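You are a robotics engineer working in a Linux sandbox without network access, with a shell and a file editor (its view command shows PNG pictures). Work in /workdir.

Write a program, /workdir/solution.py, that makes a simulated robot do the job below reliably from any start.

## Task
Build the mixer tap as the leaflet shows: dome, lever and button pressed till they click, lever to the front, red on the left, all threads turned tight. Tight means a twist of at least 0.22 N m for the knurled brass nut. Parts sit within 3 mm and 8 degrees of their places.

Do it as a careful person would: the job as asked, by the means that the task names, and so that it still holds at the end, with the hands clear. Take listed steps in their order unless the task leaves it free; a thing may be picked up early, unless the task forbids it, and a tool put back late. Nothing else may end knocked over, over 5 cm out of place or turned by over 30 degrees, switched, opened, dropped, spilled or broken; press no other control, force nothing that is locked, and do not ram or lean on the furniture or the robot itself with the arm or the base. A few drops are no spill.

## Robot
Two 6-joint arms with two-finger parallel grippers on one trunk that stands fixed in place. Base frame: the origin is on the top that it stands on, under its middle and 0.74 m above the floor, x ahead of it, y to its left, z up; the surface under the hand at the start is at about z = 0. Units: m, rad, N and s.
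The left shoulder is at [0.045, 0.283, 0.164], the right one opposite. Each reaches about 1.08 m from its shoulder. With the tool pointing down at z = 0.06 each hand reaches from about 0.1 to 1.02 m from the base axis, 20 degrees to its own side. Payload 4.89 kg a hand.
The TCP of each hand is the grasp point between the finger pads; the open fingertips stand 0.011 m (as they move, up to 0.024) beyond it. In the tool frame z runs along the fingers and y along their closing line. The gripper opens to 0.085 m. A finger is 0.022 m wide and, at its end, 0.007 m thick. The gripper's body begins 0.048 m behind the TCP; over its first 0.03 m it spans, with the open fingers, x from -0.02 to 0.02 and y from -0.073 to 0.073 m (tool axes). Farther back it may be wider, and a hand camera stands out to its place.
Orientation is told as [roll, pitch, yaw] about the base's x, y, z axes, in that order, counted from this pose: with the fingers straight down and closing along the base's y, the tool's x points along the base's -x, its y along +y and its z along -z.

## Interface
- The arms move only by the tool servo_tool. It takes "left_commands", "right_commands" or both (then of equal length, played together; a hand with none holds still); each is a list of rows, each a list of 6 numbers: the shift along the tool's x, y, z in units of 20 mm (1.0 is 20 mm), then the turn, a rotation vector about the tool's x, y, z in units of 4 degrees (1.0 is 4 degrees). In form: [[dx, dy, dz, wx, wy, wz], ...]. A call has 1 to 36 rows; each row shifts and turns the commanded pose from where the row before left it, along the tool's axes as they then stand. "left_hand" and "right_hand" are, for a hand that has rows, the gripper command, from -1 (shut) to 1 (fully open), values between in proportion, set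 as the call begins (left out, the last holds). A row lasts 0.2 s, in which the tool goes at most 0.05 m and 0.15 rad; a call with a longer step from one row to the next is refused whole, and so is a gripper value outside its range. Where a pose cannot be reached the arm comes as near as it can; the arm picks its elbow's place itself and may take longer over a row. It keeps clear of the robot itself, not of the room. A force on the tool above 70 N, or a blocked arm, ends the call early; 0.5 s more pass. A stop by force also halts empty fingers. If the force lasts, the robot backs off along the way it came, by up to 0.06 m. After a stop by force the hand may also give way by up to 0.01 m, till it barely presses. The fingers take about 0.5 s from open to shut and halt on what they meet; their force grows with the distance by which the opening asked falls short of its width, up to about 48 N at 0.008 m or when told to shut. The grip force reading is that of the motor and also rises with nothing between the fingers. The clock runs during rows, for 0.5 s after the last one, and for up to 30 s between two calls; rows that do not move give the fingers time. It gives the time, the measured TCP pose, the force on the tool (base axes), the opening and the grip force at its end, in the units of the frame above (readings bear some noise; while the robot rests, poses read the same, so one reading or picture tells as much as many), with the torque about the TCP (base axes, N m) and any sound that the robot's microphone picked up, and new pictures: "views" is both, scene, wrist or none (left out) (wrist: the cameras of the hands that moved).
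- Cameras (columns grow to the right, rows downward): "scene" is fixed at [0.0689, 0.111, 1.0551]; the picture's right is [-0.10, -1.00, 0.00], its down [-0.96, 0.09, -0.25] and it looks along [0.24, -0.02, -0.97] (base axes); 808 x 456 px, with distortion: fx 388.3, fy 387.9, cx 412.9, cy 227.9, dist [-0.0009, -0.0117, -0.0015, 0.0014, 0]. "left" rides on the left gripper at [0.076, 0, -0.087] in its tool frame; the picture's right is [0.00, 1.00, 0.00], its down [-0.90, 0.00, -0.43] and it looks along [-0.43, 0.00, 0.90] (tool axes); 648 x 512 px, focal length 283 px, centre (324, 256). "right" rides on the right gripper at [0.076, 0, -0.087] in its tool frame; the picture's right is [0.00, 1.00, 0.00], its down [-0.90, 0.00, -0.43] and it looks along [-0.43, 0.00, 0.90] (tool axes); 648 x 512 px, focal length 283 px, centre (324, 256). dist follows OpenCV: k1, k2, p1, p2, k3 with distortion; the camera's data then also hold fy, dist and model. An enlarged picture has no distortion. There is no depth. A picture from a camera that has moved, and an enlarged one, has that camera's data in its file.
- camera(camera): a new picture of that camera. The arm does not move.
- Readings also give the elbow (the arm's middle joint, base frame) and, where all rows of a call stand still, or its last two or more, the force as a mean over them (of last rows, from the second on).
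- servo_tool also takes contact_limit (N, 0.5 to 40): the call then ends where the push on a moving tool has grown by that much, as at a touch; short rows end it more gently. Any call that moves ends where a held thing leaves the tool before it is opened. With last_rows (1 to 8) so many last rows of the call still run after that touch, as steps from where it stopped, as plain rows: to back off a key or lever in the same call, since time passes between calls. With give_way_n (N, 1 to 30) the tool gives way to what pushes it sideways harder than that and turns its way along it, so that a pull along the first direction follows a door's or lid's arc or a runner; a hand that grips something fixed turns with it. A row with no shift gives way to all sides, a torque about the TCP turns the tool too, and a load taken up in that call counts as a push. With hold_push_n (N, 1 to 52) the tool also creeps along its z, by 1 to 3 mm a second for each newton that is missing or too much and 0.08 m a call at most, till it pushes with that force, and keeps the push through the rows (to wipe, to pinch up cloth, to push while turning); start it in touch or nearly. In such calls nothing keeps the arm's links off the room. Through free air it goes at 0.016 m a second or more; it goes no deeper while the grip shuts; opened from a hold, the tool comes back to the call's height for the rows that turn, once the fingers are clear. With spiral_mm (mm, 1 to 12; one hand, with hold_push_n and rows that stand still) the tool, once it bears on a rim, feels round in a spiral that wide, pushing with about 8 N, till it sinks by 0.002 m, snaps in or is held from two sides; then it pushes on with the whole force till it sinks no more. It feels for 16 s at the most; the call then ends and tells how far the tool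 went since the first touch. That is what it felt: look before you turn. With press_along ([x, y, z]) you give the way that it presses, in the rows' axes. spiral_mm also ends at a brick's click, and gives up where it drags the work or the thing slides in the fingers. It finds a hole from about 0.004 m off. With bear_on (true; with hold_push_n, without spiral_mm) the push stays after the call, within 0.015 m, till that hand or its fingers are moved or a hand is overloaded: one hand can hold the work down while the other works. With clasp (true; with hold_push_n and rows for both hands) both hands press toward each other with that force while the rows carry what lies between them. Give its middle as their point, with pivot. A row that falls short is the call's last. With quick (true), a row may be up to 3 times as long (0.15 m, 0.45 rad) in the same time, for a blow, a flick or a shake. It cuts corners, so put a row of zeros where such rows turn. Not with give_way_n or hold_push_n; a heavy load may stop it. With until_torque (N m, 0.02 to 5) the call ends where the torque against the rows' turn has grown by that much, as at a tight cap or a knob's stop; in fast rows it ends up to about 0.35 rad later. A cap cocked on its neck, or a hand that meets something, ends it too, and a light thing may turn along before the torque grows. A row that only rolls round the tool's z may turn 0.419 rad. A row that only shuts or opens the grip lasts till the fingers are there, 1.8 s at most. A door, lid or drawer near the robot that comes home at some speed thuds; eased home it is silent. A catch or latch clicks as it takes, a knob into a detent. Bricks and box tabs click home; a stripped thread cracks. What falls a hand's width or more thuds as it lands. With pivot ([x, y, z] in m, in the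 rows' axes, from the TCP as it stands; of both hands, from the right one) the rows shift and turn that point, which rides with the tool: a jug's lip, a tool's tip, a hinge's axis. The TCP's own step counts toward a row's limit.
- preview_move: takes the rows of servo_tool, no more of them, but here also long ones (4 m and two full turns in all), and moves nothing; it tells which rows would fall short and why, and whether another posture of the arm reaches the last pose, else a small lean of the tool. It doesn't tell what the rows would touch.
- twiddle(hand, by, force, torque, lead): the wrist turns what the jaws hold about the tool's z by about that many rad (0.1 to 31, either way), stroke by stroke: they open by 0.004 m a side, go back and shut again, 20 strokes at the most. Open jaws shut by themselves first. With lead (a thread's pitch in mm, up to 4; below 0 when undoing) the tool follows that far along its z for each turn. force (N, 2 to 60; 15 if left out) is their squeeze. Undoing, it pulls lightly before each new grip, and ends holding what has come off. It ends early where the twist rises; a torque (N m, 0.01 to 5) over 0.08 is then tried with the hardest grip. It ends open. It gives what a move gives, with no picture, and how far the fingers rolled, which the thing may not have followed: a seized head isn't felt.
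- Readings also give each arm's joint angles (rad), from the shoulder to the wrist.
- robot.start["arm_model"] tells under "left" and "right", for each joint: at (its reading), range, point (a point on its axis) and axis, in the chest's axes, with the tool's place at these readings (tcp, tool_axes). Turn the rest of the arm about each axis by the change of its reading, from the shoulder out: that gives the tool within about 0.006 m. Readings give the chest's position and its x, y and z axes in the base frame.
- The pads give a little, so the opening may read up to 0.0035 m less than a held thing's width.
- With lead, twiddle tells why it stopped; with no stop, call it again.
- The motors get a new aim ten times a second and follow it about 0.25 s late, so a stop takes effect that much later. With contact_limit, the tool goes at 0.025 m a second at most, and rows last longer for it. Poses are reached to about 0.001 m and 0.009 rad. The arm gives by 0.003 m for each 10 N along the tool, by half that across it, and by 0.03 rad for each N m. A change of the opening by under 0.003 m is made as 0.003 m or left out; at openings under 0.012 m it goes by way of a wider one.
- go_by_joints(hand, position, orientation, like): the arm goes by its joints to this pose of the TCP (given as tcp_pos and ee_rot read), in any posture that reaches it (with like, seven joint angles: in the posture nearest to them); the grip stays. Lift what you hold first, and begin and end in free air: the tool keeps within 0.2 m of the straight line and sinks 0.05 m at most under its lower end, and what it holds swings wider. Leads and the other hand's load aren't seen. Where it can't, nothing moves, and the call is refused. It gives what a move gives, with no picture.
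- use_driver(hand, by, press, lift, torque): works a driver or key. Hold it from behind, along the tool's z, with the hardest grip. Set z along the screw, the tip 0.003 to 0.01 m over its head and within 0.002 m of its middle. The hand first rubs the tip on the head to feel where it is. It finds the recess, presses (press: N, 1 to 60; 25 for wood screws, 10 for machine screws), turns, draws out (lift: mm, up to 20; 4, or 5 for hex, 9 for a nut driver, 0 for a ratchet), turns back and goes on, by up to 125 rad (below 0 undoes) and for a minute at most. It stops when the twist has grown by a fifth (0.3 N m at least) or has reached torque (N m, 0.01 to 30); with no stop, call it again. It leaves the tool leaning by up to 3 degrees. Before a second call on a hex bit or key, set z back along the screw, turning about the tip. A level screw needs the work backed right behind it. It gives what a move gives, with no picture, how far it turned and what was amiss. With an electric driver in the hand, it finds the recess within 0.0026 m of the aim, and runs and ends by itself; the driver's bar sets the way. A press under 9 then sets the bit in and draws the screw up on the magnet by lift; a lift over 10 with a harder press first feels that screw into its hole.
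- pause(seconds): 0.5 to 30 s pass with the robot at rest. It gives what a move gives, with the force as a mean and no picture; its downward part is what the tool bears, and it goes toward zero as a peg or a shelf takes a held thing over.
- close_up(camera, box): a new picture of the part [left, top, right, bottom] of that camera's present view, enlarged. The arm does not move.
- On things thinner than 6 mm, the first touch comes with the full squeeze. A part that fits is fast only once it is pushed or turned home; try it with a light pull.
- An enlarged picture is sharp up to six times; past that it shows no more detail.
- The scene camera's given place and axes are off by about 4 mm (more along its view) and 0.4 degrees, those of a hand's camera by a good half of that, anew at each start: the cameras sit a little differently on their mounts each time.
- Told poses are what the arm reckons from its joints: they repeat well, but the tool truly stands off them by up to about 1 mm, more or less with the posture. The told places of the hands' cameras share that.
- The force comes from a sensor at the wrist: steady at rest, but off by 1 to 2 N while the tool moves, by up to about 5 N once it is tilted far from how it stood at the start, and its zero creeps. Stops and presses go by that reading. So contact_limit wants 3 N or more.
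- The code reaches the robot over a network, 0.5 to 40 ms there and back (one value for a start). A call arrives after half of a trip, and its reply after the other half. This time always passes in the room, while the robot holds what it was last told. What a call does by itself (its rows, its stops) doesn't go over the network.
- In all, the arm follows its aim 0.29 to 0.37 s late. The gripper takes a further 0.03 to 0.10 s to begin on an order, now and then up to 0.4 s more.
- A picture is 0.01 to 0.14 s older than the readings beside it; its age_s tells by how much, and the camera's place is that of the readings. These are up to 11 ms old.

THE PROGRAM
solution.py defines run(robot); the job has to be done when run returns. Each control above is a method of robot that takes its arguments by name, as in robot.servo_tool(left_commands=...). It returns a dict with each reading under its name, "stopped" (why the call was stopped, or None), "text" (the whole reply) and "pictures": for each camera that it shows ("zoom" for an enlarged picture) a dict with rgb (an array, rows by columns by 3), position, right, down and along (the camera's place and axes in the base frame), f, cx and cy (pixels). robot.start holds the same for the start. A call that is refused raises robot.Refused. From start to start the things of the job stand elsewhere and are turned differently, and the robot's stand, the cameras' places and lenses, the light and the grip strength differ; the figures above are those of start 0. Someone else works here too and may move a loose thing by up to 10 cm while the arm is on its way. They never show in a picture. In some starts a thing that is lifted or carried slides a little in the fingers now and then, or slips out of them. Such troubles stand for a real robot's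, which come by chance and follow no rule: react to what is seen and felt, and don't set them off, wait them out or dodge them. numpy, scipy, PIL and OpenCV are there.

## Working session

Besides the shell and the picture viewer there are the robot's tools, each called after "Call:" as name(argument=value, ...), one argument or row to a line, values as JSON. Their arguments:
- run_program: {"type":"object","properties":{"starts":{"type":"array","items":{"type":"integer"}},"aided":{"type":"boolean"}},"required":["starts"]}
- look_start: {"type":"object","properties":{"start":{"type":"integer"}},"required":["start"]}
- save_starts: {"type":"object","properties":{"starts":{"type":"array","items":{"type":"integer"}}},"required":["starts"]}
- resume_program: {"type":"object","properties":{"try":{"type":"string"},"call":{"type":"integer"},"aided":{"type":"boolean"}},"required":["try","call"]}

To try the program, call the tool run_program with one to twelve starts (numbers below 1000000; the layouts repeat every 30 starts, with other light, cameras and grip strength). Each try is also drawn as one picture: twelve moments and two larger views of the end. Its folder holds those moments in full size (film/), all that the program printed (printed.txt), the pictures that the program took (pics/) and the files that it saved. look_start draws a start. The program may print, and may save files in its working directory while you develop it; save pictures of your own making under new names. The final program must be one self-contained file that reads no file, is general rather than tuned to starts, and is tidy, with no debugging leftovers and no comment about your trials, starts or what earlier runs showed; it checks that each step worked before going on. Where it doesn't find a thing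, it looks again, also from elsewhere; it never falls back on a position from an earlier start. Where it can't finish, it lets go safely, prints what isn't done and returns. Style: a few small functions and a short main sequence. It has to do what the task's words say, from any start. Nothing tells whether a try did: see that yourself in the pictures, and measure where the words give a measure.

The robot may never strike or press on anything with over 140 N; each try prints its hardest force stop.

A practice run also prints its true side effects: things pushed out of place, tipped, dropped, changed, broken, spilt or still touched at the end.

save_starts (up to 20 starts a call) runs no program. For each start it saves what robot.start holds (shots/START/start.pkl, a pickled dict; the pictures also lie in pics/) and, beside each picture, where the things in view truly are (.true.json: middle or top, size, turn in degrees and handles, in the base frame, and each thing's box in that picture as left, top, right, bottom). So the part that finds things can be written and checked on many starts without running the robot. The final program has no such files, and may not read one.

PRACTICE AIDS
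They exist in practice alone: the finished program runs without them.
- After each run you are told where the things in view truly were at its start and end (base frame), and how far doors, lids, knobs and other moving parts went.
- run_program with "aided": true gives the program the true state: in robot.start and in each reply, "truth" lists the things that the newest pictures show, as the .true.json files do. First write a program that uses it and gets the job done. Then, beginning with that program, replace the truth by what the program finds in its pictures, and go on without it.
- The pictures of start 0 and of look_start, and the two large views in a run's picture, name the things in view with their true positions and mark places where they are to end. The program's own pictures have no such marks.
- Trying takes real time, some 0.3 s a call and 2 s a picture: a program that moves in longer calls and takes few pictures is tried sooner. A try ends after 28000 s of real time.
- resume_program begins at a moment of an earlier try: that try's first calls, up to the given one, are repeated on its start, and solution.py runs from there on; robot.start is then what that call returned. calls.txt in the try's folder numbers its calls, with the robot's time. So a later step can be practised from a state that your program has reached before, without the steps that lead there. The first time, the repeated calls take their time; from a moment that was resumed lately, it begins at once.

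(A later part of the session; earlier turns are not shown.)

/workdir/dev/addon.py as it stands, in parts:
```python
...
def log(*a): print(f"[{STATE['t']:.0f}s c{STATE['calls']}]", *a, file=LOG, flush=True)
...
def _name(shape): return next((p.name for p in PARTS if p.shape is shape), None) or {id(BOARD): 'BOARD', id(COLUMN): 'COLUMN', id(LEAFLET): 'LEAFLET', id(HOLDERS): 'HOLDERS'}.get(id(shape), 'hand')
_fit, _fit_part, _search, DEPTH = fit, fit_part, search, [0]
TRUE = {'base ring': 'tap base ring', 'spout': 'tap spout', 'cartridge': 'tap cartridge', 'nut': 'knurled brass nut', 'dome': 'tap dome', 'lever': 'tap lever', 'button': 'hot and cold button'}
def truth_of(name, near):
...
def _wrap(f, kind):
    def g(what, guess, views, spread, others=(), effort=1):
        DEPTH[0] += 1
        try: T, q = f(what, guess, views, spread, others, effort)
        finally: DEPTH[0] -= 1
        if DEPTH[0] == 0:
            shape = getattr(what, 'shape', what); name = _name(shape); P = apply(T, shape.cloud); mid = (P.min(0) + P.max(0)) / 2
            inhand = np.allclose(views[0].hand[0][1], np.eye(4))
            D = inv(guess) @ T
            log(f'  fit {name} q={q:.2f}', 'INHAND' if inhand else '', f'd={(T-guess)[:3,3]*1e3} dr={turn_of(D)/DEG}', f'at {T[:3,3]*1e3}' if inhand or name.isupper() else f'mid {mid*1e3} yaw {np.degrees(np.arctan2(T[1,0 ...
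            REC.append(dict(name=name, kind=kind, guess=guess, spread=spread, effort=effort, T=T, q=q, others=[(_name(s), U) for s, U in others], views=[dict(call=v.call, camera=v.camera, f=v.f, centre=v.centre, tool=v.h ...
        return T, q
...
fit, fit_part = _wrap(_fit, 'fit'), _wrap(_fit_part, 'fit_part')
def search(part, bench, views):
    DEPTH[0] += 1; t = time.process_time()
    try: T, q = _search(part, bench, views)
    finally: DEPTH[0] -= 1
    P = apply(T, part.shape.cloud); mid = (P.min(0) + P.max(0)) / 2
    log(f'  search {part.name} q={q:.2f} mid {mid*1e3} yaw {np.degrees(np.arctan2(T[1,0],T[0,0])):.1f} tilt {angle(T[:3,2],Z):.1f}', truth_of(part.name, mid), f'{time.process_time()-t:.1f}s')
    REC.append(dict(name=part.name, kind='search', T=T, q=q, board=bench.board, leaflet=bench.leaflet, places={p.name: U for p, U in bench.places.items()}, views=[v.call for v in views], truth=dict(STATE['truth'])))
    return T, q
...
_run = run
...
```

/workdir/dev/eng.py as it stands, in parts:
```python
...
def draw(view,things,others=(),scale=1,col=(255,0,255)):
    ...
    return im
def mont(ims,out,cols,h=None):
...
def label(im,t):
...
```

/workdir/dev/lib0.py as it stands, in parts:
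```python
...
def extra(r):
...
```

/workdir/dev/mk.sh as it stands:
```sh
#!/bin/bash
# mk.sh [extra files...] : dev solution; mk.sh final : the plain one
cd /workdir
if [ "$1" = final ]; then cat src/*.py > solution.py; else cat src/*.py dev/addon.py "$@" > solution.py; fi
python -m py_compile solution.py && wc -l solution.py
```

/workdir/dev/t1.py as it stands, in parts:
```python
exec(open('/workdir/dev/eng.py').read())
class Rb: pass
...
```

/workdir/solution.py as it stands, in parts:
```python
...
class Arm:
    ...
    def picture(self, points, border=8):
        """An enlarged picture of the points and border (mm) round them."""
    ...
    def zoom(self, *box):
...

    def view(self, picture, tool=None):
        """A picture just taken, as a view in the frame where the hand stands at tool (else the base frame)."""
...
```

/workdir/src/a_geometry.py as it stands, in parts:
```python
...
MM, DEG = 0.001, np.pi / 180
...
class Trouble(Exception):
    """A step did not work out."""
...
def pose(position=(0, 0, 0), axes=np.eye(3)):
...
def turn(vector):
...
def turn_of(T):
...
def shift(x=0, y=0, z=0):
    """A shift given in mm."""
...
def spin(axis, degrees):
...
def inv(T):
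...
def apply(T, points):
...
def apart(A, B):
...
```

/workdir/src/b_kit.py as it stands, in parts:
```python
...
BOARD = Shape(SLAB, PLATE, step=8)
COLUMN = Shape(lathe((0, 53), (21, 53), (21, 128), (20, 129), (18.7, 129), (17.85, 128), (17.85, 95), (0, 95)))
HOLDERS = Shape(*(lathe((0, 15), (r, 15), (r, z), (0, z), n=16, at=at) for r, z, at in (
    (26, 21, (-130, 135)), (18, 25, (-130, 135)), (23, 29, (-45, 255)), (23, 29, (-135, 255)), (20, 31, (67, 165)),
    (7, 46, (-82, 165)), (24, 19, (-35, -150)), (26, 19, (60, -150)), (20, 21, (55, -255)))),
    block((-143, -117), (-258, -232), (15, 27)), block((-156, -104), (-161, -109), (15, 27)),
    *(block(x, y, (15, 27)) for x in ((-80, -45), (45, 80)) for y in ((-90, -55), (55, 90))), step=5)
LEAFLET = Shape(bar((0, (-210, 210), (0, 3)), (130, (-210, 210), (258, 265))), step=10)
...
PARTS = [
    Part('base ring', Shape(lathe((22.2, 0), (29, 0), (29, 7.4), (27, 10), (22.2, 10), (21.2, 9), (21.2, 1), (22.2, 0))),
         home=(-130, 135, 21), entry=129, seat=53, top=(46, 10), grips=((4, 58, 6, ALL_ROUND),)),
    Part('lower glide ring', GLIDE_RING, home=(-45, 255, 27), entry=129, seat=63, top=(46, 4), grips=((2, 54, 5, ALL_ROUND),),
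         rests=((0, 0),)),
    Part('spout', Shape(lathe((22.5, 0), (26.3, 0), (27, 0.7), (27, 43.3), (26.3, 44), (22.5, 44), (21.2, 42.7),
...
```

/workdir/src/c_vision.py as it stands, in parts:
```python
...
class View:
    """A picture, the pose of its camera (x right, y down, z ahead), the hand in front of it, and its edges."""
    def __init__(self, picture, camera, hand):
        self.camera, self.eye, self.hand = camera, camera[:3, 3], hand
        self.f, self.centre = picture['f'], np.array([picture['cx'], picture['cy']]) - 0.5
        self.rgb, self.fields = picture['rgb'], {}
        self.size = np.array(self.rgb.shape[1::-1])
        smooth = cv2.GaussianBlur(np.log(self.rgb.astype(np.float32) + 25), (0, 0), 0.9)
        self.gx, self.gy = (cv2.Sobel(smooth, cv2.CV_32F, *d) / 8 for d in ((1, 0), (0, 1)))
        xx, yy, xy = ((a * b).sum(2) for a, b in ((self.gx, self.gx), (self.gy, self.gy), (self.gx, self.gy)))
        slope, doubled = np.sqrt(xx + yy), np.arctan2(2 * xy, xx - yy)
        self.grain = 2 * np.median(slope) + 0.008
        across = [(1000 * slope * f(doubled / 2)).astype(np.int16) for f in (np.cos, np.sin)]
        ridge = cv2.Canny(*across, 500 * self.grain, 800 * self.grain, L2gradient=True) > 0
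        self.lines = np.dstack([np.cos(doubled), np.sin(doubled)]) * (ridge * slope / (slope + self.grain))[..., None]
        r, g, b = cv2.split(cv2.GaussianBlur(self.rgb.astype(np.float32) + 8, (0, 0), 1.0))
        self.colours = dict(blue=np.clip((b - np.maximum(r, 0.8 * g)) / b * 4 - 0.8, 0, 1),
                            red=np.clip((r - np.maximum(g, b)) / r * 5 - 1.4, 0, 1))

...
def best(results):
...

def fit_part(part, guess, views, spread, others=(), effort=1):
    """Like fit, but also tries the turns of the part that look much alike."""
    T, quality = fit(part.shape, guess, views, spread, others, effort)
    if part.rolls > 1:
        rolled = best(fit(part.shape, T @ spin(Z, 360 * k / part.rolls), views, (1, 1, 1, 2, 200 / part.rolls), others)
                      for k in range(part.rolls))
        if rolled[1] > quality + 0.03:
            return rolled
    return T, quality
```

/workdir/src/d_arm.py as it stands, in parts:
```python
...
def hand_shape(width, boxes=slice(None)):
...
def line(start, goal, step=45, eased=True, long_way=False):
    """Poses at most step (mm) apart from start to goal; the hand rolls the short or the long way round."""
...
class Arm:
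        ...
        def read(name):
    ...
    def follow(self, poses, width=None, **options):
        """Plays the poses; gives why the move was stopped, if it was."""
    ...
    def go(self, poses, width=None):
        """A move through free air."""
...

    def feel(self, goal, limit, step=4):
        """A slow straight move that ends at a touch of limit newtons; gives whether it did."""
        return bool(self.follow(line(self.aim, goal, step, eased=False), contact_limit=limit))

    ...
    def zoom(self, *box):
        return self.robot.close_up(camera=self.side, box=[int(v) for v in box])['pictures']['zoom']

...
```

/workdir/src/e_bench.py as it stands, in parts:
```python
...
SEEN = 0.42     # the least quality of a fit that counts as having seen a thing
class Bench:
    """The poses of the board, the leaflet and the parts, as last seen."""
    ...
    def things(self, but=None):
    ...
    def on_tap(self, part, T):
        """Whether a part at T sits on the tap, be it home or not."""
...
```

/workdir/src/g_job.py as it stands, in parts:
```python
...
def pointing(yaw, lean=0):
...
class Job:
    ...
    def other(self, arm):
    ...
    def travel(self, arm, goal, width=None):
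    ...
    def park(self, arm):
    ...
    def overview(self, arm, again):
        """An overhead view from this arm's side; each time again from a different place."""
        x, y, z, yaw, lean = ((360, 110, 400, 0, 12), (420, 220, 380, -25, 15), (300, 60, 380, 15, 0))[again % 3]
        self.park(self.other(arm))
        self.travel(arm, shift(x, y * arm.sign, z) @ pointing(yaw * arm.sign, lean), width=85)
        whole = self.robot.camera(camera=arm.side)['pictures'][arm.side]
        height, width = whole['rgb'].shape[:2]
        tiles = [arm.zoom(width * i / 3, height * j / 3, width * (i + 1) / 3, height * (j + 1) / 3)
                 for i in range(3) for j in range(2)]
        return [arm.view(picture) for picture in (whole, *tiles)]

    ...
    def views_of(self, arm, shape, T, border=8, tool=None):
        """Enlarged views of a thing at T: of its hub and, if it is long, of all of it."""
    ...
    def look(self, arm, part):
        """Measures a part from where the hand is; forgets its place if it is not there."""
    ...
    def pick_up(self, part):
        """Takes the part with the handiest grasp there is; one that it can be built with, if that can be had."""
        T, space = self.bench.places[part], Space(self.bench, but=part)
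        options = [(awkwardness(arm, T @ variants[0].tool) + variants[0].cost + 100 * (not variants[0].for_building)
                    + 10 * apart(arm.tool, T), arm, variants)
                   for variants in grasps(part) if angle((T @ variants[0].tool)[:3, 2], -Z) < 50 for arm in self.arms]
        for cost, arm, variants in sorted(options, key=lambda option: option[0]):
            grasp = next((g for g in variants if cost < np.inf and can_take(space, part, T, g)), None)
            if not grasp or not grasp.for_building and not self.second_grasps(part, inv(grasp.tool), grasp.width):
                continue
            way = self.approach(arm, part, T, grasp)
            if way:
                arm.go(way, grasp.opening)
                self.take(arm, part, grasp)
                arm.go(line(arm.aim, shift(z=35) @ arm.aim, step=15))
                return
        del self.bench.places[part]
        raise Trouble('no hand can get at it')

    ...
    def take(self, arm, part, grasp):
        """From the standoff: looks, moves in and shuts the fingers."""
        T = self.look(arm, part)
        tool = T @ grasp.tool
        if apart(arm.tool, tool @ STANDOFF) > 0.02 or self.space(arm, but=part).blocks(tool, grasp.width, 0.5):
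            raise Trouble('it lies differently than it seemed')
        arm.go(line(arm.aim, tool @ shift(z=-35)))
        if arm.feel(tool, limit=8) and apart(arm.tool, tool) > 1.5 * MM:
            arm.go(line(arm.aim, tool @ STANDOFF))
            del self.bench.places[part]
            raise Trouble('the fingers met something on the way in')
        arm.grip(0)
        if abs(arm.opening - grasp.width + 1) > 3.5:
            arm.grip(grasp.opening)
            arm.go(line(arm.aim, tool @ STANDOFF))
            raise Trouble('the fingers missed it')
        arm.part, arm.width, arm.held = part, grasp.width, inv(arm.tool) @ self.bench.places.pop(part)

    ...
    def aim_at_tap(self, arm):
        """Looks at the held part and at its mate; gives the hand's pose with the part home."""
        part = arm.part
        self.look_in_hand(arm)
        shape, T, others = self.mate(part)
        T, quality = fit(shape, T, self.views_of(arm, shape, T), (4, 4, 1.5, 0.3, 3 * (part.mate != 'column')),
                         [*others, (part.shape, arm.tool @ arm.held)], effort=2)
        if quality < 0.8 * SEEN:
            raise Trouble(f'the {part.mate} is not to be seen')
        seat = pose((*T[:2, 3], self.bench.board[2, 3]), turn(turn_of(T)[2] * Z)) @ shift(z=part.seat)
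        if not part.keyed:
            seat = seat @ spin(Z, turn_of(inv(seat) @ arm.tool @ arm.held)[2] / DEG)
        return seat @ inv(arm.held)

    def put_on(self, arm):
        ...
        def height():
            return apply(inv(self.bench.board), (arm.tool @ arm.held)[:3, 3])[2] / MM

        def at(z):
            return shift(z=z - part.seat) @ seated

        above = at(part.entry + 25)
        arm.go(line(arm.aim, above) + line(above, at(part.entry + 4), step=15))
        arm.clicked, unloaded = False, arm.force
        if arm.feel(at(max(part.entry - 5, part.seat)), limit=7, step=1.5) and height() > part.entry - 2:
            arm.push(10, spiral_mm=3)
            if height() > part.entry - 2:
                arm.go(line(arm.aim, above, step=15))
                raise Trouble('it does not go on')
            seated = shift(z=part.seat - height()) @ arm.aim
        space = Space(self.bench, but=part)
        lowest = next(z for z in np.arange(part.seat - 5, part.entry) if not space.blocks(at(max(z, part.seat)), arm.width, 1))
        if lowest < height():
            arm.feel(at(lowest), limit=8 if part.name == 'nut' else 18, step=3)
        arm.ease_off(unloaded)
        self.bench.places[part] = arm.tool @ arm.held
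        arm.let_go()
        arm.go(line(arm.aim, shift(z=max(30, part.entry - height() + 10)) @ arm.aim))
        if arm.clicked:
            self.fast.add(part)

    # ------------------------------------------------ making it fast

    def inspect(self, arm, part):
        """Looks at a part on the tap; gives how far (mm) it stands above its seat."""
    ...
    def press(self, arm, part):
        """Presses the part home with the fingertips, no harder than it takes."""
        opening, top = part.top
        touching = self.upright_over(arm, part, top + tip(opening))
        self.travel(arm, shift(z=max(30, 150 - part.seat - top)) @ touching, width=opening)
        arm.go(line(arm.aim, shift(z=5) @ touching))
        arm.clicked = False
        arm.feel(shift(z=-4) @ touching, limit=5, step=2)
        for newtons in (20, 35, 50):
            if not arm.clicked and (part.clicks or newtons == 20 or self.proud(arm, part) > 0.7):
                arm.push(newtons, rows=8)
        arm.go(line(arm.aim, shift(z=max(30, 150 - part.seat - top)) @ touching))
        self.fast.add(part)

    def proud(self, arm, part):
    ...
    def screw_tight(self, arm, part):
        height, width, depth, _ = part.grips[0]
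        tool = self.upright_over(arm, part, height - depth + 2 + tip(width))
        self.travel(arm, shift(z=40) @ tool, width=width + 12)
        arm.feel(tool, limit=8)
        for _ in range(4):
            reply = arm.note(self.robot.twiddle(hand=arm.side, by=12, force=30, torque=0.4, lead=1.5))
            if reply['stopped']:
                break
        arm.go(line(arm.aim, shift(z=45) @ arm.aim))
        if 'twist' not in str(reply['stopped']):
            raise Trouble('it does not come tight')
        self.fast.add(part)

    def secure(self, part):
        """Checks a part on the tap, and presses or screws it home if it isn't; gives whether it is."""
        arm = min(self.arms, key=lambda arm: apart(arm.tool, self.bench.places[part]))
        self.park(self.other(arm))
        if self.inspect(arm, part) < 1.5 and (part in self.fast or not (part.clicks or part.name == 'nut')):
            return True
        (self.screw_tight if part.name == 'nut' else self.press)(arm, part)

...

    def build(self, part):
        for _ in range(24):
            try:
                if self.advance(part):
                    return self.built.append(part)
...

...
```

```bash
cd /workdir; python - <<'E'
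import re
def sub(f,a,b):
    s=open(f).read(); assert s.count(a)==1,(f,a,s.count(a)); open(f,'w').write(s.replace(a,b))
# arm
sub('src/d_arm.py','''    def feel(self, goal''','''    def withdraw(self, height):
        """Goes straight up by height (mm), out of any touch."""
        goal = shift(z=height) @ self.aim
        if self.follow(line(self.aim, goal, step=15)) or apart(self.tool, goal) > 3 * MM:
            self.go(line(self.aim, goal))

    def feel(self, goal''')
g='src/g_job.py'
sub(g,"arm.go(line(arm.aim, shift(z=35) @ arm.aim, step=15))","arm.withdraw(35)")
sub(g,"arm.go(line(arm.aim, shift(z=max(30, part.entry - height() + 10)) @ arm.aim))","arm.withdraw(max(30, part.entry - height() + 10))")
sub(g,"""                arm.go(line(arm.aim, above, step=15))
""","""                arm.withdraw(25)
""")
sub(g,"arm.go(line(arm.aim, shift(z=45) @ arm.aim))","arm.withdraw(45)")
sub(g,"""        arm.go(line(arm.aim, shift(z=max(30, 150 - part.seat - top)) @ touching))
        self.fast.add(part)
""","""        self.bench.places[part][2, 3] = self.bench.board[2, 3] + (part.seat + self.proud(arm, part)) * MM
        arm.withdraw(max(30, 150 - part.seat - top))
        self.fast.add(part)
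""")
sub(g,"""        seat = pose((*T[:2, 3], self.bench.board[2, 3]), turn(turn_of(T)[2] * Z)) @ shift(z=part.seat)
""","""        axis = apply(T, (0, 0, shape.cloud[:, 2].max()))[:2]
        if shape is COLUMN:
            self.bench.board[:2, 3] = axis
        seat = pose((*axis, self.bench.board[2, 3]), turn(turn_of(T)[2] * Z)) @ shift(z=part.seat)
""")
sub(g,"""        T = self.look(arm, part)
        if not self.bench.on_tap(part, T):
            raise Trouble('it does not sit on the tap')
        return (inv(self.bench.board) @ T)[2, 3] / MM - part.seat
""","""        local, others = inv(self.bench.board) @ self.bench.places.pop(part), self.bench.things()
        proud = max(local[2, 3] / MM - part.seat, 0)
        seat = self.bench.board @ shift(z=part.seat) @ spin(Z, turn_of(local)[2] / DEG)
        views = self.views_of(arm, part.shape, shift(z=proud / 2) @ seat, border=8 + proud / 2)
        T, quality = best(fit(part.shape, shift(z=z) @ seat, views, (1.5, 1.5, 1.2, 1.5, 4 * part.keyed), others)
                          for z in np.arange(0, proud + 2, 2))
        if quality < SEEN:
            raise Trouble('it does not sit on the tap')
        self.bench.places[part] = T
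        return (inv(self.bench.board) @ T)[2, 3] / MM - part.seat
""")
a='dev/addon.py'
sub(a,"name = _name(shape); P = apply(T, shape.cloud); mid = (P.min(0) + P.max(0)) / 2","name = _name(shape); mid = apply(T, (shape.cloud.min(0) + shape.cloud.max(0)) / 2)")
sub(a,"P = apply(T, part.shape.cloud); mid = (P.min(0) + P.max(0)) / 2","mid = apply(T, (part.shape.cloud.min(0) + part.shape.cloud.max(0)) / 2)")
E
python - <<'E'
import pickle,numpy as np
R=pickle.load(open('/workdir/runs/021_start10/rec.pkl','rb'))
print([ (r['call']) for r in R if r['kind']=='top'][:60])
E
ls runs/021_start10/top*
```

```text
['top27', 'top36', 'top63', 'top72', 'top80', 'top89', 'top97', 'top106', 'top114', 'top123', 'top131', 'top140', 'top148', 'top157', 'top165', 'top174', 'top182', 'top191', 'top199', 'top208', 'top216', 'top225', 'top355', 'top364', 'top372', 'top381', 'top389', 'top398', 'top406', 'top415', 'top423', 'top432', 'top440', 'top449', 'top457', 'top466', 'top474', 'top483', 'top491', 'top500', 'top508', 'top517', 'top525', 'top534', 'top542', 'top551', 'top559', 'top568', 'top576', 'top585']
runs/021_start10/top106.png
runs/021_start10/top114.png
runs/021_start10/top123.png
runs/021_start10/top131.png
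runs/021_start10/top140.png
runs/021_start10/top148.png
runs/021_start10/top157.png
runs/021_start10/top165.png
runs/021_start10/top174.png
runs/021_start10/top182.png
runs/021_start10/top191.png
runs/021_start10/top199.png
runs/021_start10/top208.png
runs/021_start10/top216.png
runs/021_start10/top225.png
runs/021_start10/top27.png
runs/021_start10/top355.png
runs/021_start10/top36.png
runs/021_start10/top364.png
runs/021_start10/top372.png
runs/021_start10/top381.png
runs/021_start10/top389.png
runs/021_start10/top398.png
runs/021_start10/top406.png
runs/021_start10/top415.png
runs/021_start10/top423.png
runs/021_start10/top432.png
runs/021_start10/top440.png
runs/021_start10/top449.png
runs/021_start10/top457.png
runs/021_start10/top466.png
runs/021_start10/top474.png
runs/021_start10/top483.png
runs/021_start10/top491.png
runs/021_start10/top500.png
runs/021_start10/top508.png
runs/021_start10/top517.png
runs/021_start10/top525.png
runs/021_start10/top534.png
runs/021_start10/top542.png
runs/021_start10/top551.png
runs/021_start10/top559.png
runs/021_start10/top568.png
runs/021_start10/top576.png
runs/021_start10/top585.png
runs/021_start10/top63.png
runs/021_start10/top72.png
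runs/021_start10/top80.png
runs/021_start10/top89.png
runs/021_start10/top97.png
```

```bash
cd /workdir; cat > dev/rs.py <<'E'
# helpers to replay recorded searches / fits
exec(open('/workdir/dev/eng.py').read())
import os
BYNAME={p.name:p for p in PARTS}
SH={**{p.name:p.shape for p in PARTS},'BOARD':BOARD,'COLUMN':COLUMN,'LEAFLET':LEAFLET,'HOLDERS':HOLDERS}
TRUE = {'base ring': 'tap base ring', 'spout': 'tap spout', 'cartridge': 'tap cartridge', 'nut': 'knurled brass nut', 'dome': 'tap dome', 'lever': 'tap lever', 'button': 'hot and cold button'}
def load(run): return pickle.load(open(f'/workdir/runs/{run}/rec.pkl','rb'))
def topview(run,R,call):
    r=next(r for r in R if r['kind']=='top' and r['call']==call)
    rgb=cv2.imread(f'/workdir/runs/{run}/{call}.png')[...,::-1].copy()
    return View(dict(rgb=rgb,f=r['f'],cx=r['centre'][0]+.5,cy=r['centre'][1]+.5),r['camera'],[(hand_shape(85,slice(9)),r['tool'])])
def bench_of(r):
    b=Bench(r['board'],r['leaflet']); b.places={BYNAME[k]:v for k,v in r['places'].items()}; return b
def mid(shape,T): return apply(T,(shape.cloud.min(0)+shape.cloud.max(0))/2)
def picfile(run,call):
    import re
    fs=sorted(glob.glob(f'/workdir/runs/{run}/pics/*_zoom.png')+glob.glob(f'/workdir/runs/{run}/pics/*_left.png')+glob.glob(f'/workdir/runs/{run}/pics/*_right.png'),key=lambda f:int(os.path.basename(f).split('_')[0]))
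    fs=[f for f in fs if not os.path.basename(f).startswith('000')]
    calls=[int(l.split()[0]) for l in open(f'/workdir/runs/{run}/calls.txt') if l.split()[-1] in('close_up','camera')]
    return fs[calls.index(call)]
def recview(run,R,v):
    if isinstance(v['call'],str): return topview(run,R,v['call'])
    rgb=cv2.imread(picfile(run,v['call']))[...,::-1].copy()
    w=View(dict(rgb=rgb,f=v['f'],cx=v['centre'][0]+.5,cy=v['centre'][1]+.5),v['camera'],[(hand_shape(v['opening'],slice(9)),v['tool'])]); w.call=v['call']; return w
def recfit(run,R,call,k=-1):
    r=[r for r in R if r['kind'] in('fit','fit_part') and any(v['call']==call for v in r['views'])][k]
    return r,[recview(run,R,v) for v in r['views']],[(SH[n],U) for n,U in r['others'] if n in SH]
def showfits(run,calls,out='/tmp/m.png',cols=3,h=420):
    R=load(run); ims=[]
    for c in calls:
        r,vs,o=recfit(run,R,c); v=next(v for v in vs if v.call==c)
        ims.append(label(draw(v,[(SH[r['name']],r['T'])],o),f"{c} {r['name']} {r['q']:.2f}"))
    mont(ims,out,cols,h)
E
cat > /tmp/t.py <<'E'
exec(open('/workdir/dev/rs.py').read())
run='021_start10'; R=load(run)
r=[r for r in R if r['kind']=='search' and r['name']=='nut'][0]
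ims=[]
for c in r['views']:
    v=topview(run,R,c); im=draw(v,bench_of(r).things()); ims.append(im[380:1020,250:700]); 
    ims.append(np.dstack([np.clip(np.linalg.norm(v.lines,axis=2)*255,0,255).astype(np.uint8)]*3)[380:1020,250:700])
mont(ims,'/tmp/m.png',4)
E
python /tmp/t.py
```

```text
(no output)
```

View /tmp/m.png

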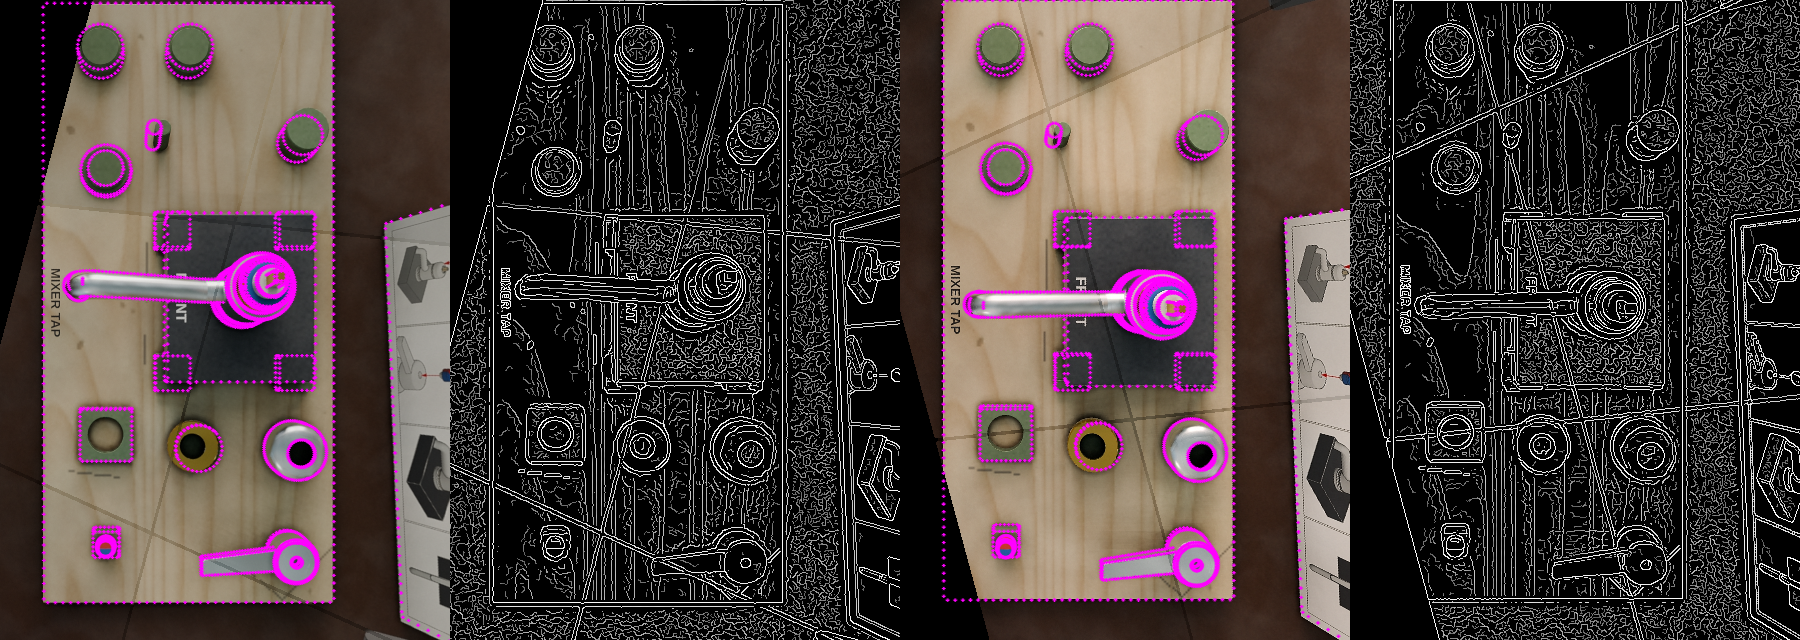

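```bash
cd /workdir; cat >> dev/addon.py <<'E'
_survey = Job.survey
def _limited(self, *a):
    if self.surveys >= 6: raise self.robot.Refused('DEV survey limit')
    return _survey(self, *a)
Job.survey = _limited
E
cat > dev/sum.sh <<'E'
#!/bin/bash
# brief log: troubles, contacts
for d in "$@"; do echo "== $d"; grep -v "pics \['top\|fit COLUMN\|fit BOARD\|fit LEAFLET\|INHAND\|calibrate\|mount" /workdir/runs/$d/log.txt | sed -e "s/stopped in row \([0-9]*\) ([a-z]* hand): the force on the tool changed.*/TOUCH\1/; s/servo_tool //; s/'contact_limit'/lim/; s/'hold_push_n'/push/; s/'spiral_mm'/sp/; s/the [a-z]* tool went since the first touch//; s/stopped in row [0-9]* ([a-z]* hand)://; s/  */ /g" | cut -c1-170; done
E
chmod +x dev/sum.sh; dev/mk.sh
```

```text
1295 solution.py
```

Call:
run_program(
  starts=[2,5,7,3],
  aided=true,
)

```text
start 2: the program ran to its end; ended at 514 s after 317 calls; force stops 0; side effects: none; picture: runs/022_start2/film.png
truly, at the start (base frame, m): tap base ring middle [0.255, 0.155, 0.026], turned -90.0 degrees; glide ring middle [0.25, 0.275, 0.029], turned -90.0 degrees; tap spout middle [0.386, 0.185, 0.049], turned -90.0 degrees; glide ring middle [0.34, 0.275, 0.029], turned -90.0 degrees; tap cartridge middle [0.23, 0.076, 0.046], turned -111.0 degrees; knurled brass nut middle [0.35, -0.13, 0.026], turned -90.0 degrees; tap dome middle [0.445, -0.13, 0.032], turned -90.0 degrees; tap lever middle [0.404, -0.235, 0.038], turned -90.0 degrees; hot and cold button middle [0.255, -0.225, 0.029], turned -90.0 degrees; tap leaflet middle [0.645, -0.065, 0.133], turned -95.0 degrees; tap body middle [0.385, 0.02, 0.072], turned -90.0 degrees; tap kit board middle [0.34, 0.02, 0.023], turned -90.0 degrees
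truly, at the end (base frame, m): tap base ring middle [0.386, 0.019, 0.058], turned -90.0 degrees; glide ring middle [0.386, 0.019, 0.113], turned -89.0 degrees; tap spout middle [0.319, 0.019, 0.1], turned -90.0 degrees; glide ring middle [0.386, 0.019, 0.065], turned -90.0 degrees; tap cartridge middle [0.384, 0.019, 0.127], turned -90.0 degrees; knurled brass nut middle [0.35, -0.13, 0.026], turned -90.0 degrees; tap dome middle [0.445, -0.13, 0.032], turned -90.0 degrees; tap lever middle [0.404, -0.235, 0.038], turned -90.0 degrees; hot and cold button middle [0.255, -0.225, 0.029], turned -90.0 degrees
Stopped: the cartridge could not be fitted. Not done: cartridge, nut, dome, lever, button

start 5: the program ran to its end; ended at 506 s after 259 calls; force stops 0; side effects: none; picture: runs/022_start5/film.png
truly, at the start (base frame, m): tap base ring middle [0.255, 0.155, 0.026], turned -90.0 degrees; glide ring middle [0.25, 0.275, 0.029], turned -90.0 degrees; tap spout middle [0.386, 0.185, 0.049], turned -90.0 degrees; glide ring middle [0.34, 0.275, 0.029], turned -90.0 degrees; tap cartridge middle [0.198, -0.072, 0.046], turned -16.0 degrees; knurled brass nut middle [0.35, -0.13, 0.026], turned -90.0 degrees; tap dome middle [0.445, -0.13, 0.032], turned -90.0 degrees; tap lever middle [0.404, -0.235, 0.038], turned -90.0 degrees; hot and cold button middle [0.255, -0.225, 0.029], turned -90.0 degrees; tap leaflet middle [0.639, 0.104, 0.133], turned -84.0 degrees; tap body middle [0.385, 0.02, 0.072], turned -90.0 degrees; tap kit board middle [0.34, 0.02, 0.023], turned -90.0 degrees
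truly, at the end (base frame, m): tap base ring middle [0.385, 0.02, 0.058], turned -90.0 degrees; glide ring middle [0.385, 0.02, 0.113], turned -90.0 degrees; tap spout middle [0.319, 0.021, 0.1], turned -91.0 degrees; glide ring middle [0.385, 0.02, 0.065], turned -90.0 degrees; tap cartridge middle [0.384, 0.02, 0.126], turned -90.0 degrees; knurled brass nut middle [0.385, 0.02, 0.125], turned -105.0 degrees; tap dome middle [0.385, 0.02, 0.129], turned -90.0 degrees; tap lever middle [0.349, 0.02, 0.163], turned -90.0 degrees; hot and cold button middle [0.385, 0.02, 0.171], turned -90.0 degrees
The tap is built.

start 7: the program ran to its end; ended at 503 s after 317 calls; force stops 0; side effects: none; picture: runs/022_start7/film.png
truly, at the start (base frame, m): tap base ring middle [0.255, 0.105, 0.026], turned -90.0 degrees; glide ring middle [0.25, 0.225, 0.029], turned -90.0 degrees; tap spout middle [0.386, 0.135, 0.049], turned -90.0 degrees; glide ring middle [0.34, 0.225, 0.029], turned -90.0 degrees; tap cartridge middle [0.306, -0.265, 0.046], turned 133.0 degrees; knurled brass nut middle [0.35, -0.18, 0.026], turned -90.0 degrees; tap dome middle [0.445, -0.18, 0.032], turned -90.0 degrees; tap lever middle [0.404, -0.285, 0.038], turned -90.0 degrees; hot and cold button middle [0.255, -0.275, 0.029], turned -90.0 degrees; tap leaflet middle [0.631, 0.037, 0.133], turned -85.0 degrees; tap body middle [0.385, -0.03, 0.072], turned -90.0 degrees; tap kit board middle [0.34, -0.03, 0.023], turned -90.0 degrees
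truly, at the end (base frame, m): tap base ring middle [0.386, -0.03, 0.058], turned -90.0 degrees; glide ring middle [0.386, -0.029, 0.113], turned -89.0 degrees; tap spout middle [0.319, -0.03, 0.1], turned -89.0 degrees; glide ring middle [0.386, -0.03, 0.065], turned -90.0 degrees; tap cartridge middle [0.384, -0.03, 0.127], turned -90.0 degrees; knurled brass nut middle [0.35, -0.18, 0.026], turned -90.0 degrees; tap dome middle [0.445, -0.18, 0.032], turned -90.0 degrees; tap lever middle [0.404, -0.285, 0.038], turned -90.0 degrees; hot and cold button middle [0.255, -0.275, 0.029], turned -90.0 degrees
Stopped: the cartridge could not be fitted. Not done: cartridge, nut, dome, lever, button

start 3: the program ran to its end; ended at 563 s after 273 calls; force stops 0; side effects: none; picture: runs/022_start3/film.png
truly, at the start (base frame, m): tap base ring middle [0.255, 0.155, 0.026], turned -90.0 degrees; glide ring middle [0.25, 0.275, 0.029], turned -90.0 degrees; tap spout middle [0.386, 0.185, 0.049], turned -90.0 degrees; glide ring middle [0.34, 0.275, 0.029], turned -90.0 degrees; tap cartridge middle [0.308, -0.21, 0.046], turned 82.0 degrees; knurled brass nut middle [0.35, -0.13, 0.026], turned -90.0 degrees; tap dome middle [0.445, -0.13, 0.032], turned -90.0 degrees; tap lever middle [0.404, -0.235, 0.038], turned -90.0 degrees; hot and cold button middle [0.255, -0.225, 0.029], turned -90.0 degrees; tap body middle [0.385, 0.02, 0.072], turned -90.0 degrees; tap leaflet middle [0.632, -0.074, 0.133], turned -96.0 degrees; tap kit board middle [0.34, 0.02, 0.023], turned -90.0 degrees
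truly, at the end (base frame, m): tap base ring middle [0.385, 0.02, 0.058], turned -90.0 degrees; glide ring middle [0.385, 0.02, 0.113], turned -90.0 degrees; tap spout middle [0.319, 0.021, 0.1], turned -91.0 degrees; glide ring middle [0.385, 0.02, 0.065], turned -86.0 degrees; tap cartridge middle [0.383, 0.02, 0.126], turned -90.0 degrees; knurled brass nut middle [0.385, 0.02, 0.125], turned -104.0 degrees; tap dome middle [0.385, 0.02, 0.129], turned -90.0 degrees; tap lever middle [0.349, 0.02, 0.163], turned -90.0 degrees; hot and cold button middle [0.385, 0.02, 0.171], turned -90.0 degrees
The tap is built.
```

```bash
cd /workdir; dev/sum.sh 022_start5 | sed -n '4,200p' | grep -v "fit " | cut -c1-130; dev/sum.sh 022_start7 | awk '/put_on/{n++} n>=5' | head -24
```

```text
[82s c42] search cartridge q=0.95 mid [197.57 -71.98 46.56] yaw 75.1 tilt 0.9 TRUE [198. -72. 46.] yaw 74 tilt 0 7.1s
[82s c42] pick_up base ring
[97s c44] take left base ring grasp [-0. 0. 17.7] r[ -0. -0. -15.] open 70 b=True
[101s c47] {lim: 8} [254.7 155.5 39. ] F [0.4, 0.2, 0.3] w 70.5 []
[104s c49] put_on left
[112s c55] {lim: 7} [384.6 19.8 142.1] F [0.9, 0.3, -0.3] w 56.0 []
[116s c56] {lim: 18} [384.7 19.7 86.9] F [0.2, 0.2, -0.7] w 56.0 []
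[120s c59] inspect left base ring
[123s c61] -> proud 0.28
[123s c61] pick_up lower glide ring
[127s c63] take left lower glide ring grasp [-0. 0. 17.5] r[ -0. -0. -45.] open 66 b=True
[131s c66] {lim: 8} [339.8 275.2 45.2] F [0.1, 0.0, 0.2] w 66.5 []
[134s c68] put_on left
[142s c74] {lim: 7} [384.6 19.9 142.3] F [0.3, -0.5, 0.4] w 52.0 []
[146s c75] {lim: 18} [384.7 20.2 89.1] F [0.3, 0.3, 10.6] w 52.0 []
[150s c78] inspect left lower glide ring
[152s c80] -> proud 0.52
[152s c80] pick_up spout
[157s c82] take left spout grasp [ 0. 0. 53.5] r[ -0. -0. -90.] open 66 b=True
[161s c86] {lim: 8} [452.6 185. 69.1] F [0.5, -0.2, 0.1] w 66.0 []
[164s c88] put_on left
[173s c95] {lim: 7} [385.1 19.4 177.5] F [0.2, 0.5, -3.5] w 54.0 []
[177s c96] {lim: 18} [384.9 19.4 120.6] F [-2.8, 2.8, 11.6] w 54.0 []
[182s c99] inspect left spout
[186s c102] -> proud 1.01
[186s c102] pick_up upper glide ring
[190s c104] take left upper glide ring grasp [-0. 0. 17.5] r[ -0. -0. -45.] open 66 b=True
[193s c107] {lim: 8} [249.9 275.5 45.7] F [0.7, 0.1, 0.9] w 66.5 []
[196s c109] put_on left
[204s c115] {lim: 7} [385.1 20.2 142.6] F [0.2, 0.1, 0.5] w 52.0 []
[206s c116] {lim: 18} [384.8 20.3 133.2] F [0.3, 0.6, 0.7] w 52.0 []
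[209s c119] inspect left upper glide ring
[211s c121] -> proud 0.96
[211s c121] pick_up cartridge
[222s c124] take right cartridge grasp [-0. 0. 70.5] r[ 0. -0. 0.] open 21 b=True
[227s c127] {lim: 8} [198. -69.7 85.6] F [-0.6, -0.7, 0.3] w 21.3 []
[230s c129] put_on right
[240s c135] {lim: 7} [385.3 20. 194.2] F [-0.2, -1.1, -0.7] w 8.8 []
[243s c136] {lim: 18} [385.4 20.4 165.8] F [-0.4, -1.7, 11.7] w 8.8 []
[247s c139] inspect right cartridge
[250s c141] -> proud 0.97
[250s c141] pick_up nut
[254s c143] take right nut grasp [-0. -0. 22.71] r[ 0. -0. 45.] open 61.5 b=True
[258s c146] {lim: 8} [ 348.8 -130.5 43.4] F [-1.0, -0.9, 0.3] w 62.0 []
[261s c148] put_on right
[268s c154] {lim: 7} [384.2 19.8 147.8] F [-0.3, -0.9, -0.5] w 49.5 []
[269s c155] {lim: 8} [384.1 19.5 146.6] F [-0.6, -0.7, 0.8] w 49.5 ["TOUCH3
[272s c158] inspect right nut
[274s c160] -> proud 5.7
[274s c160] screw_tight right nut
[279s c162] {lim: 8} [384.1 19.5 148.2] F [-0.7, -0.8, -0.5] w 61.5 []
[323s c163] twiddle {} [384.4 19.7 145.5] F [-0.5, -0.7, -0.3] w 73.5 ['fingers rolled: 12.008', 'strokes: 5']
[372s c164] twiddle {} [383.9 19.6 144.4] F [-0.6, -0.6, 0.3] w 73.5 ['fingers rolled: 6.667', 'strokes: 5', 'stopped: the twist a
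[374s c165] inspect right nut
[376s c167] -> proud 1.12
[376s c167] pick_up dome
[380s c169] take right dome grasp [-0. -0. 21.4] r[ 0. -0. 45.] open 69 b=True
[384s c172] {lim: 8} [ 445.6 -130. 40.8] F [-1.3, -0.1, -0.1] w 70.7 []
[387s c174] put_on right
[394s c180] {lim: 7} [385.3 20.4 149.6] F [-0.8, -0.2, -0.2] w 56.8 []
[396s c181] {lim: 18} [385. 20.2 139.4] F [-3.8, -3.5, 14.6] w 56.8 []
[400s c185] inspect right dome
[403s c187] -> proud 1.65
[403s c187] press right dome
[408s c190] {lim: 5} [384.9 19.8 166.3] F [-0.8, -1.1, 2.0] w 28.0 ["TOUCH5
[410s c191] {push: 20} [384.5 19.8 164.7] F [-4.4, -3.5, 20.2] w 28.8 ['heard: snap']
[412s c193] inspect right dome
[414s c195] -> proud 0.55
[414s c195] pick_up lever
[418s c197] take right lever grasp [-0. -0. 27.08] r[ 0. -0. 40.] open 56 b=True
[422s c201] {lim: 8} [ 439.6 -234.4 47.3] F [-0.7, -0.5, 0.5] w 56.5 []
[425s c203] put_on right
[434s c210] {lim: 7} [385.1 20.8 178.1] F [-1.2, 0.2, -1.5] w 43.5 []
[435s c211] {lim: 18} [385. 20.8 172.9] F [-0.7, -2.6, 13.6] w 43.5 []
[440s c215] inspect right lever
[442s c218] -> proud 1.78
[442s c218] press right lever
[448s c221] {lim: 5} [384.5 20.1 194.1] F [-0.5, -0.4, 0.9] w 0.0 ["TOUCH5
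[450s c222] {push: 20} [384.6 20.1 193.9] F [-0.7, -3.7, 18.7] w 0.0 []
[452s c223] {push: 35} [384.7 20.2 193.7] F [-3.8, -6.2, 34.9] w 0.0 []
[454s c224] {push: 50} [384.7 20.1 192.8] F [-6.0, -8.2, 49.0] w 0.0 ['heard: snap']
[457s c226] inspect right lever
[458s c229] -> proud 0.57
[458s c229] pick_up button
[463s c231] take right button grasp [-0. -0. 31.] r[ 0. -0. 45.] open 30 b=True
[468s c234] {lim: 8} [ 254.7 -225.8 53.9] F [-0.6, -0.2, 0.2] w 29.5 []
[470s c236] put_on right
[481s c243] {lim: 7} [384.7 20. 198.8] F [-0.8, -0.9, 0.3] w 18.0 ["TOUCH7
[482s c244] {lim: 18} [384.9 20.1 197. ] F [-5.6, -3.1, 14.7] w 18.0 []
[486s c247] inspect right button
[488s c249] -> proud 1.55
[488s c249] press right button
[493s c252] {lim: 5} [384.9 19.9 203.4] F [-1.0, 0.1, 0.7] w 0.0 ["TOUCH5
[495s c253] {push: 20} [384.9 20.1 202.9] F [-4.1, -2.6, 20.3] w 0.0 []
[498s c254] {push: 35} [384.6 20.2 201.6] F [-6.5, -5.8, 34.8] w 0.0 ['heard: snap']
[500s c256] inspect right button
[502s c258] -> proud 0.16
[502s c258] finish
[506s c259] cpu 42
[227s c129] put_on right
[240s c135] {lim: 7} [384.8 -29.9 193.7] F [0.0, 0.8, 0.0] w 8.8 []
[242s c136] {lim: 18} [385.3 -29.8 182.1] F [0.9, 1.0, -2.6] w 8.8 ["TOUCH9
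[246s c139] inspect right cartridge
[253s c141] fit cartridge q=0.29 d=[-0.58 -1.2 2.06] dr=[-0.14 -0.05 -0.49] mid [382.96 -31.11 128.01] yaw -0.3 tilt 0.1 TRUE [384. -30. 143.] yaw 0 tilt 0 pics [141]
[253s c141] fit cartridge q=0.28 d=[-0.63 -1.29 0.41] dr=[-0.05 -0.2 -0.59] mid [382.82 -31.24 128.35] yaw -0.4 tilt 0.2 TRUE [384. -30. 143.] yaw 0 tilt 0 pics [141]
[253s c141] fit cartridge q=0.28 d=[-0.63 -1.29 -1.27] dr=[ 0.11 -0.4 -0.47] mid [382.71 -31.33 128.67] yaw -0.3 tilt 0.4 TRUE [384. -30. 143.] yaw 0 tilt 0 pics [141]
[253s c141] fit cartridge q=0.34 d=[-1.32 -2.04 1.84] dr=[-2.16 2.04 1.08] mid [383.33 -30.88 133.8 ] yaw 1.3 tilt 3.0 TRUE [384. -30. 143.] yaw 0 tilt 0 pics [141]
[253s c141] fit cartridge q=0.34 d=[-1.38 -2.05 0.17] dr=[-2.02 1.91 1.24] mid [383.19 -30.98 134.12] yaw 1.4 tilt 2.8 TRUE [384. -30. 143.] yaw 0 tilt 0 pics [141]
[253s c141] fit cartridge q=0.56 d=[2.43 2.05 5.38] dr=[ 2.59 -2.55 0.09] mid [384.61 -29.36 141.2 ] yaw 0.2 tilt 3.6 TRUE [384. -30. 143.] yaw 0 tilt 0 pics [141]
[253s c141] fit cartridge q=0.90 d=[ 0.5 -0.25 5.5 ] dr=[ 0.12 -0.45 -0.19] mid [383.81 -30.31 143.43] yaw 0.0 tilt 0.5 TRUE [384. -30. 143.] yaw 0 tilt 0 pics [141]
[253s c141] fit cartridge q=0.91 d=[ 0.53 -0.16 3.53] dr=[ 0.23 -0.51 -0.12] mid [383.81 -30.28 143.46] yaw 0.1 tilt 0.6 TRUE [384. -30. 143.] yaw 0 tilt 0 pics [141]
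[253s c141] fit cartridge q=0.91 d=[ 0.47 -0.22 1.63] dr=[ 0.22 -0.51 -0.11] mid [383.75 -30.33 143.55] yaw 0.1 tilt 0.5 TRUE [384. -30. 143.] yaw 0 tilt 0 pics [141]
[253s c141] fit cartridge q=0.91 d=[ 0.45 -0.24 -0.33] dr=[ 0.22 -0.52 -0.1 ] mid [383.73 -30.36 143.6 ] yaw 0.1 tilt 0.6 TRUE [384. -30. 143.] yaw 0 tilt 0 pics [141]
[253s c141] -> proud 17.67
[253s c141] press right cartridge
[259s c144] {lim: 5} [385.2 -29.8 198. ] F [0.6, 0.7, 1.0] w 0.0 ["TOUCH5
[261s c145] {push: 20} [385.4 -29.7 197.7] F [-2.2, -1.7, 19.7] w 0.0 []
[263s c146] {push: 35} [386. -29.4 181.6] F [-1.4, -2.2, 25.9] w 0.0 []
[265s c148] inspect right cartridge
[267s c150] fit cartridge q=0.95 d=[-0.76 -0.74 1.98] dr=[-0.71 0.87 0.02] mid [383.27 -30.35 127.94] yaw 0.1 tilt 1.1 TRUE [384. -30. 127.] yaw 0 tilt 2 pics [150]
[267s c150] fit cartridge q=0.95 d=[-0.78 -0.76 0.02] dr=[-0.71 0.86 0.01] mid [383.25 -30.37 127.98] yaw 0.1 tilt 1.1 TRUE [384. -30. 127.] yaw 0 tilt 2 pics [150]
[267s c150] -> proud 1.98
[267s c150] press right cartridge
```

```bash
cd /workdir; cat >> dev/addon.py <<'E'
SNAPS = {}
def snapshot(job):
    enc = lambda v: ('P', v.name) if isinstance(v, Part) else {enc(k): enc(x) for k, x in v.items()} if isinstance(v, dict) else type(v)(enc(x) for x in v) if isinstance(v, (list, set)) else v
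    plain = lambda o, skip: enc({k: v for k, v in vars(o).items() if k not in skip})
    st = {k: v for k, v in job.robot.start.items() if k not in ('pictures', 'truth')}
    st['pictures'] = {s: {k: (v.shape if k == 'rgb' else v) for k, v in job.robot.start['pictures'][s].items()} for s in ('left', 'right')}
    SNAPS[STATE['calls']] = pickle.dumps(dict(start=st, job=plain(job, ('robot', 'arms', 'bench')), bench=plain(job.bench, ()), arms=[plain(a, ('robot', 'lens')) for a in job.arms]))
    pickle.dump(SNAPS, open('snaps.pkl', 'wb'))
def restore(robot, blob, call):
    S = pickle.loads(blob); names = {p.name: p for p in PARTS}
    dec = lambda v: names[v[1]] if isinstance(v, tuple) and len(v) == 2 and isinstance(v[0], str) and v[0] == 'P' else {dec(k): dec(x) for k, x in v.items()} if isinstance(v, dict) else type(v)(dec(x) for x in v) if isinstance(v, (list, set)) else v
    for p in S['start']['pictures'].values(): p['rgb'] = np.zeros(p['rgb'], np.uint8)
    robot.start = S['start']; STATE['calls'] = call
    job = Job(robot); vars(job).update(dec(S['job'])); vars(job.bench).update(dec(S['bench']))
    for a, s in zip(job.arms, S['arms']): vars(a).update(dec(s))
    return job
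for _n in ('advance', 'finish'):
    def _mk(f):
        def g(self, *a):
            snapshot(self); return f(self, *a)
        return g
    setattr(Job, _n, _mk(getattr(Job, _n)))
E
cat > dev/resume.py <<'E'
# resume.py RUN CALL [extra.py]: builds solution.py that goes on from the snapshot at (or before) CALL; extra may define dev_go(job)
import pickle,sys,base64,zlib,subprocess
S=pickle.load(open(f'/workdir/runs/{sys.argv[1]}/snaps.pkl','rb')); c=max(k for k in S if k<=int(sys.argv[2]))
open('/tmp/res.py','w').write(f'''
import base64, zlib
def dev_run(robot):
    job = restore(robot, zlib.decompress(base64.b64decode({base64.b64encode(zlib.compress(S[c]))!r})), {c})
    if 'dev_go' in globals(): return dev_go(job)
    Job.set_up = lambda self: None
    globals()['Job'] = lambda robot: job
    _build = type(job).build
    type(job).build = lambda self, part: None if part in self.built else _build(self, part)
    _run(robot)
''')
subprocess.run(['/workdir/dev/mk.sh',*sys.argv[3:],'/tmp/res.py']); print('resume at call',c)
E
python - <<'E'
def sub(f,a,b):
    s=open(f).read(); assert s.count(a)==1,(f,a,s.count(a)); open(f,'w').write(s.replace(a,b))
g='/workdir/src/g_job.py'
sub(g,"""        arm.clicked, unloaded = False, arm.force
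""","""        unloaded = arm.force
""")
sub(g,"""        if arm.clicked:
            self.fast.add(part)

""","""
""")
sub(g,"""        arm.clicked = False
        arm.feel(""","""        arm.feel(""")
sub(g,"""        for newtons in (20, 35, 50):
            if not arm.clicked and (part.clicks or newtons == 20 or self.proud(arm, part) > 0.7):
""","""        for newtons in (20, 35, 52):
            if not arm.clicked if part.clicks else newtons == 20 or self.proud(arm, part) > 0.7:
""")
sub(g,"""        if self.inspect(arm, part) < 1.5 and (part in self.fast or not (part.clicks or part.name == 'nut')):
            return True
""","""        proud = self.inspect(arm, part)
        fast = any(arm.clicked for arm in self.arms) if part.clicks else part in self.fast
        if proud < 2.5 and fast or proud < 1.5 and not part.clicks and part.name != 'nut':
            return True
""")
sub(g,"""    def build(self, part):
""","""    def build(self, part):
        for arm in self.arms:
            arm.clicked = False
""")
sub('/workdir/src/c_vision.py',"2 * np.median(slope) + 0.008","2 * np.median(slope[self.rgb.any(2)]) + 0.008")
sub(g,"""        tiles = [arm.zoom(width * i / 3, height * j / 3, width * (i + 1) / 3, height * (j + 1) / 3)
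                 for i in range(3) for j in range(2)]
""","""        tiles = [arm.zoom(width * x, height * y, width * (x + 0.36), height * (y + 0.52))
                 for x in (0, 0.32, 0.64) for y in (0, 0.48)]
""")
E
cat > dev/x_holders.py <<'E'
_finish = Job.finish
def _fin(job):
    _finish(job)
    if len(job.built) < 9: return
    out = []
    for name, at, side in (('base', (-130,135,22), 0), ('g1', (-45,255,25), 0), ('g2', (-135,255,25), 0), ('sp', (67,165,30), 0), ('post', (-82,165,30), 0), ('cart', (-130,-135,22), 1), ('nut', (-35,-150,20), 1), ('dome', (60,-150,20), 1), ('lever', (55,-255,20), 1), ('button', (-130,-245,22), 1), ('cornerL', (-70,80,25), 0), ('cornerR', (70,-80,25), 1)):
        arm = job.arms[side]; P = job.bench.board @ shift(*at); job.park(job.other(arm))
        for yaw, lean in ((0, 15), (-90*arm.sign, -20)):
            try:
                job.travel(arm, P @ pointing(yaw, lean) @ shift(10, 0, -125), width=85)
            except Trouble as e: log(name, e); continue
            v = arm.view(arm.picture(P[None, :3, 3], 45))
            out.append((name, P, dict(call=v.call, camera=v.camera, f=v.f, centre=v.centre, tool=v.hand[0][1], opening=85)))
    pickle.dump((job.bench.board, out), open('holders.pkl', 'wb'))
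    _finish(job)
Job.finish = _fin
E
dev/mk.sh dev/x_holders.py
```

```text
1334 solution.py
```

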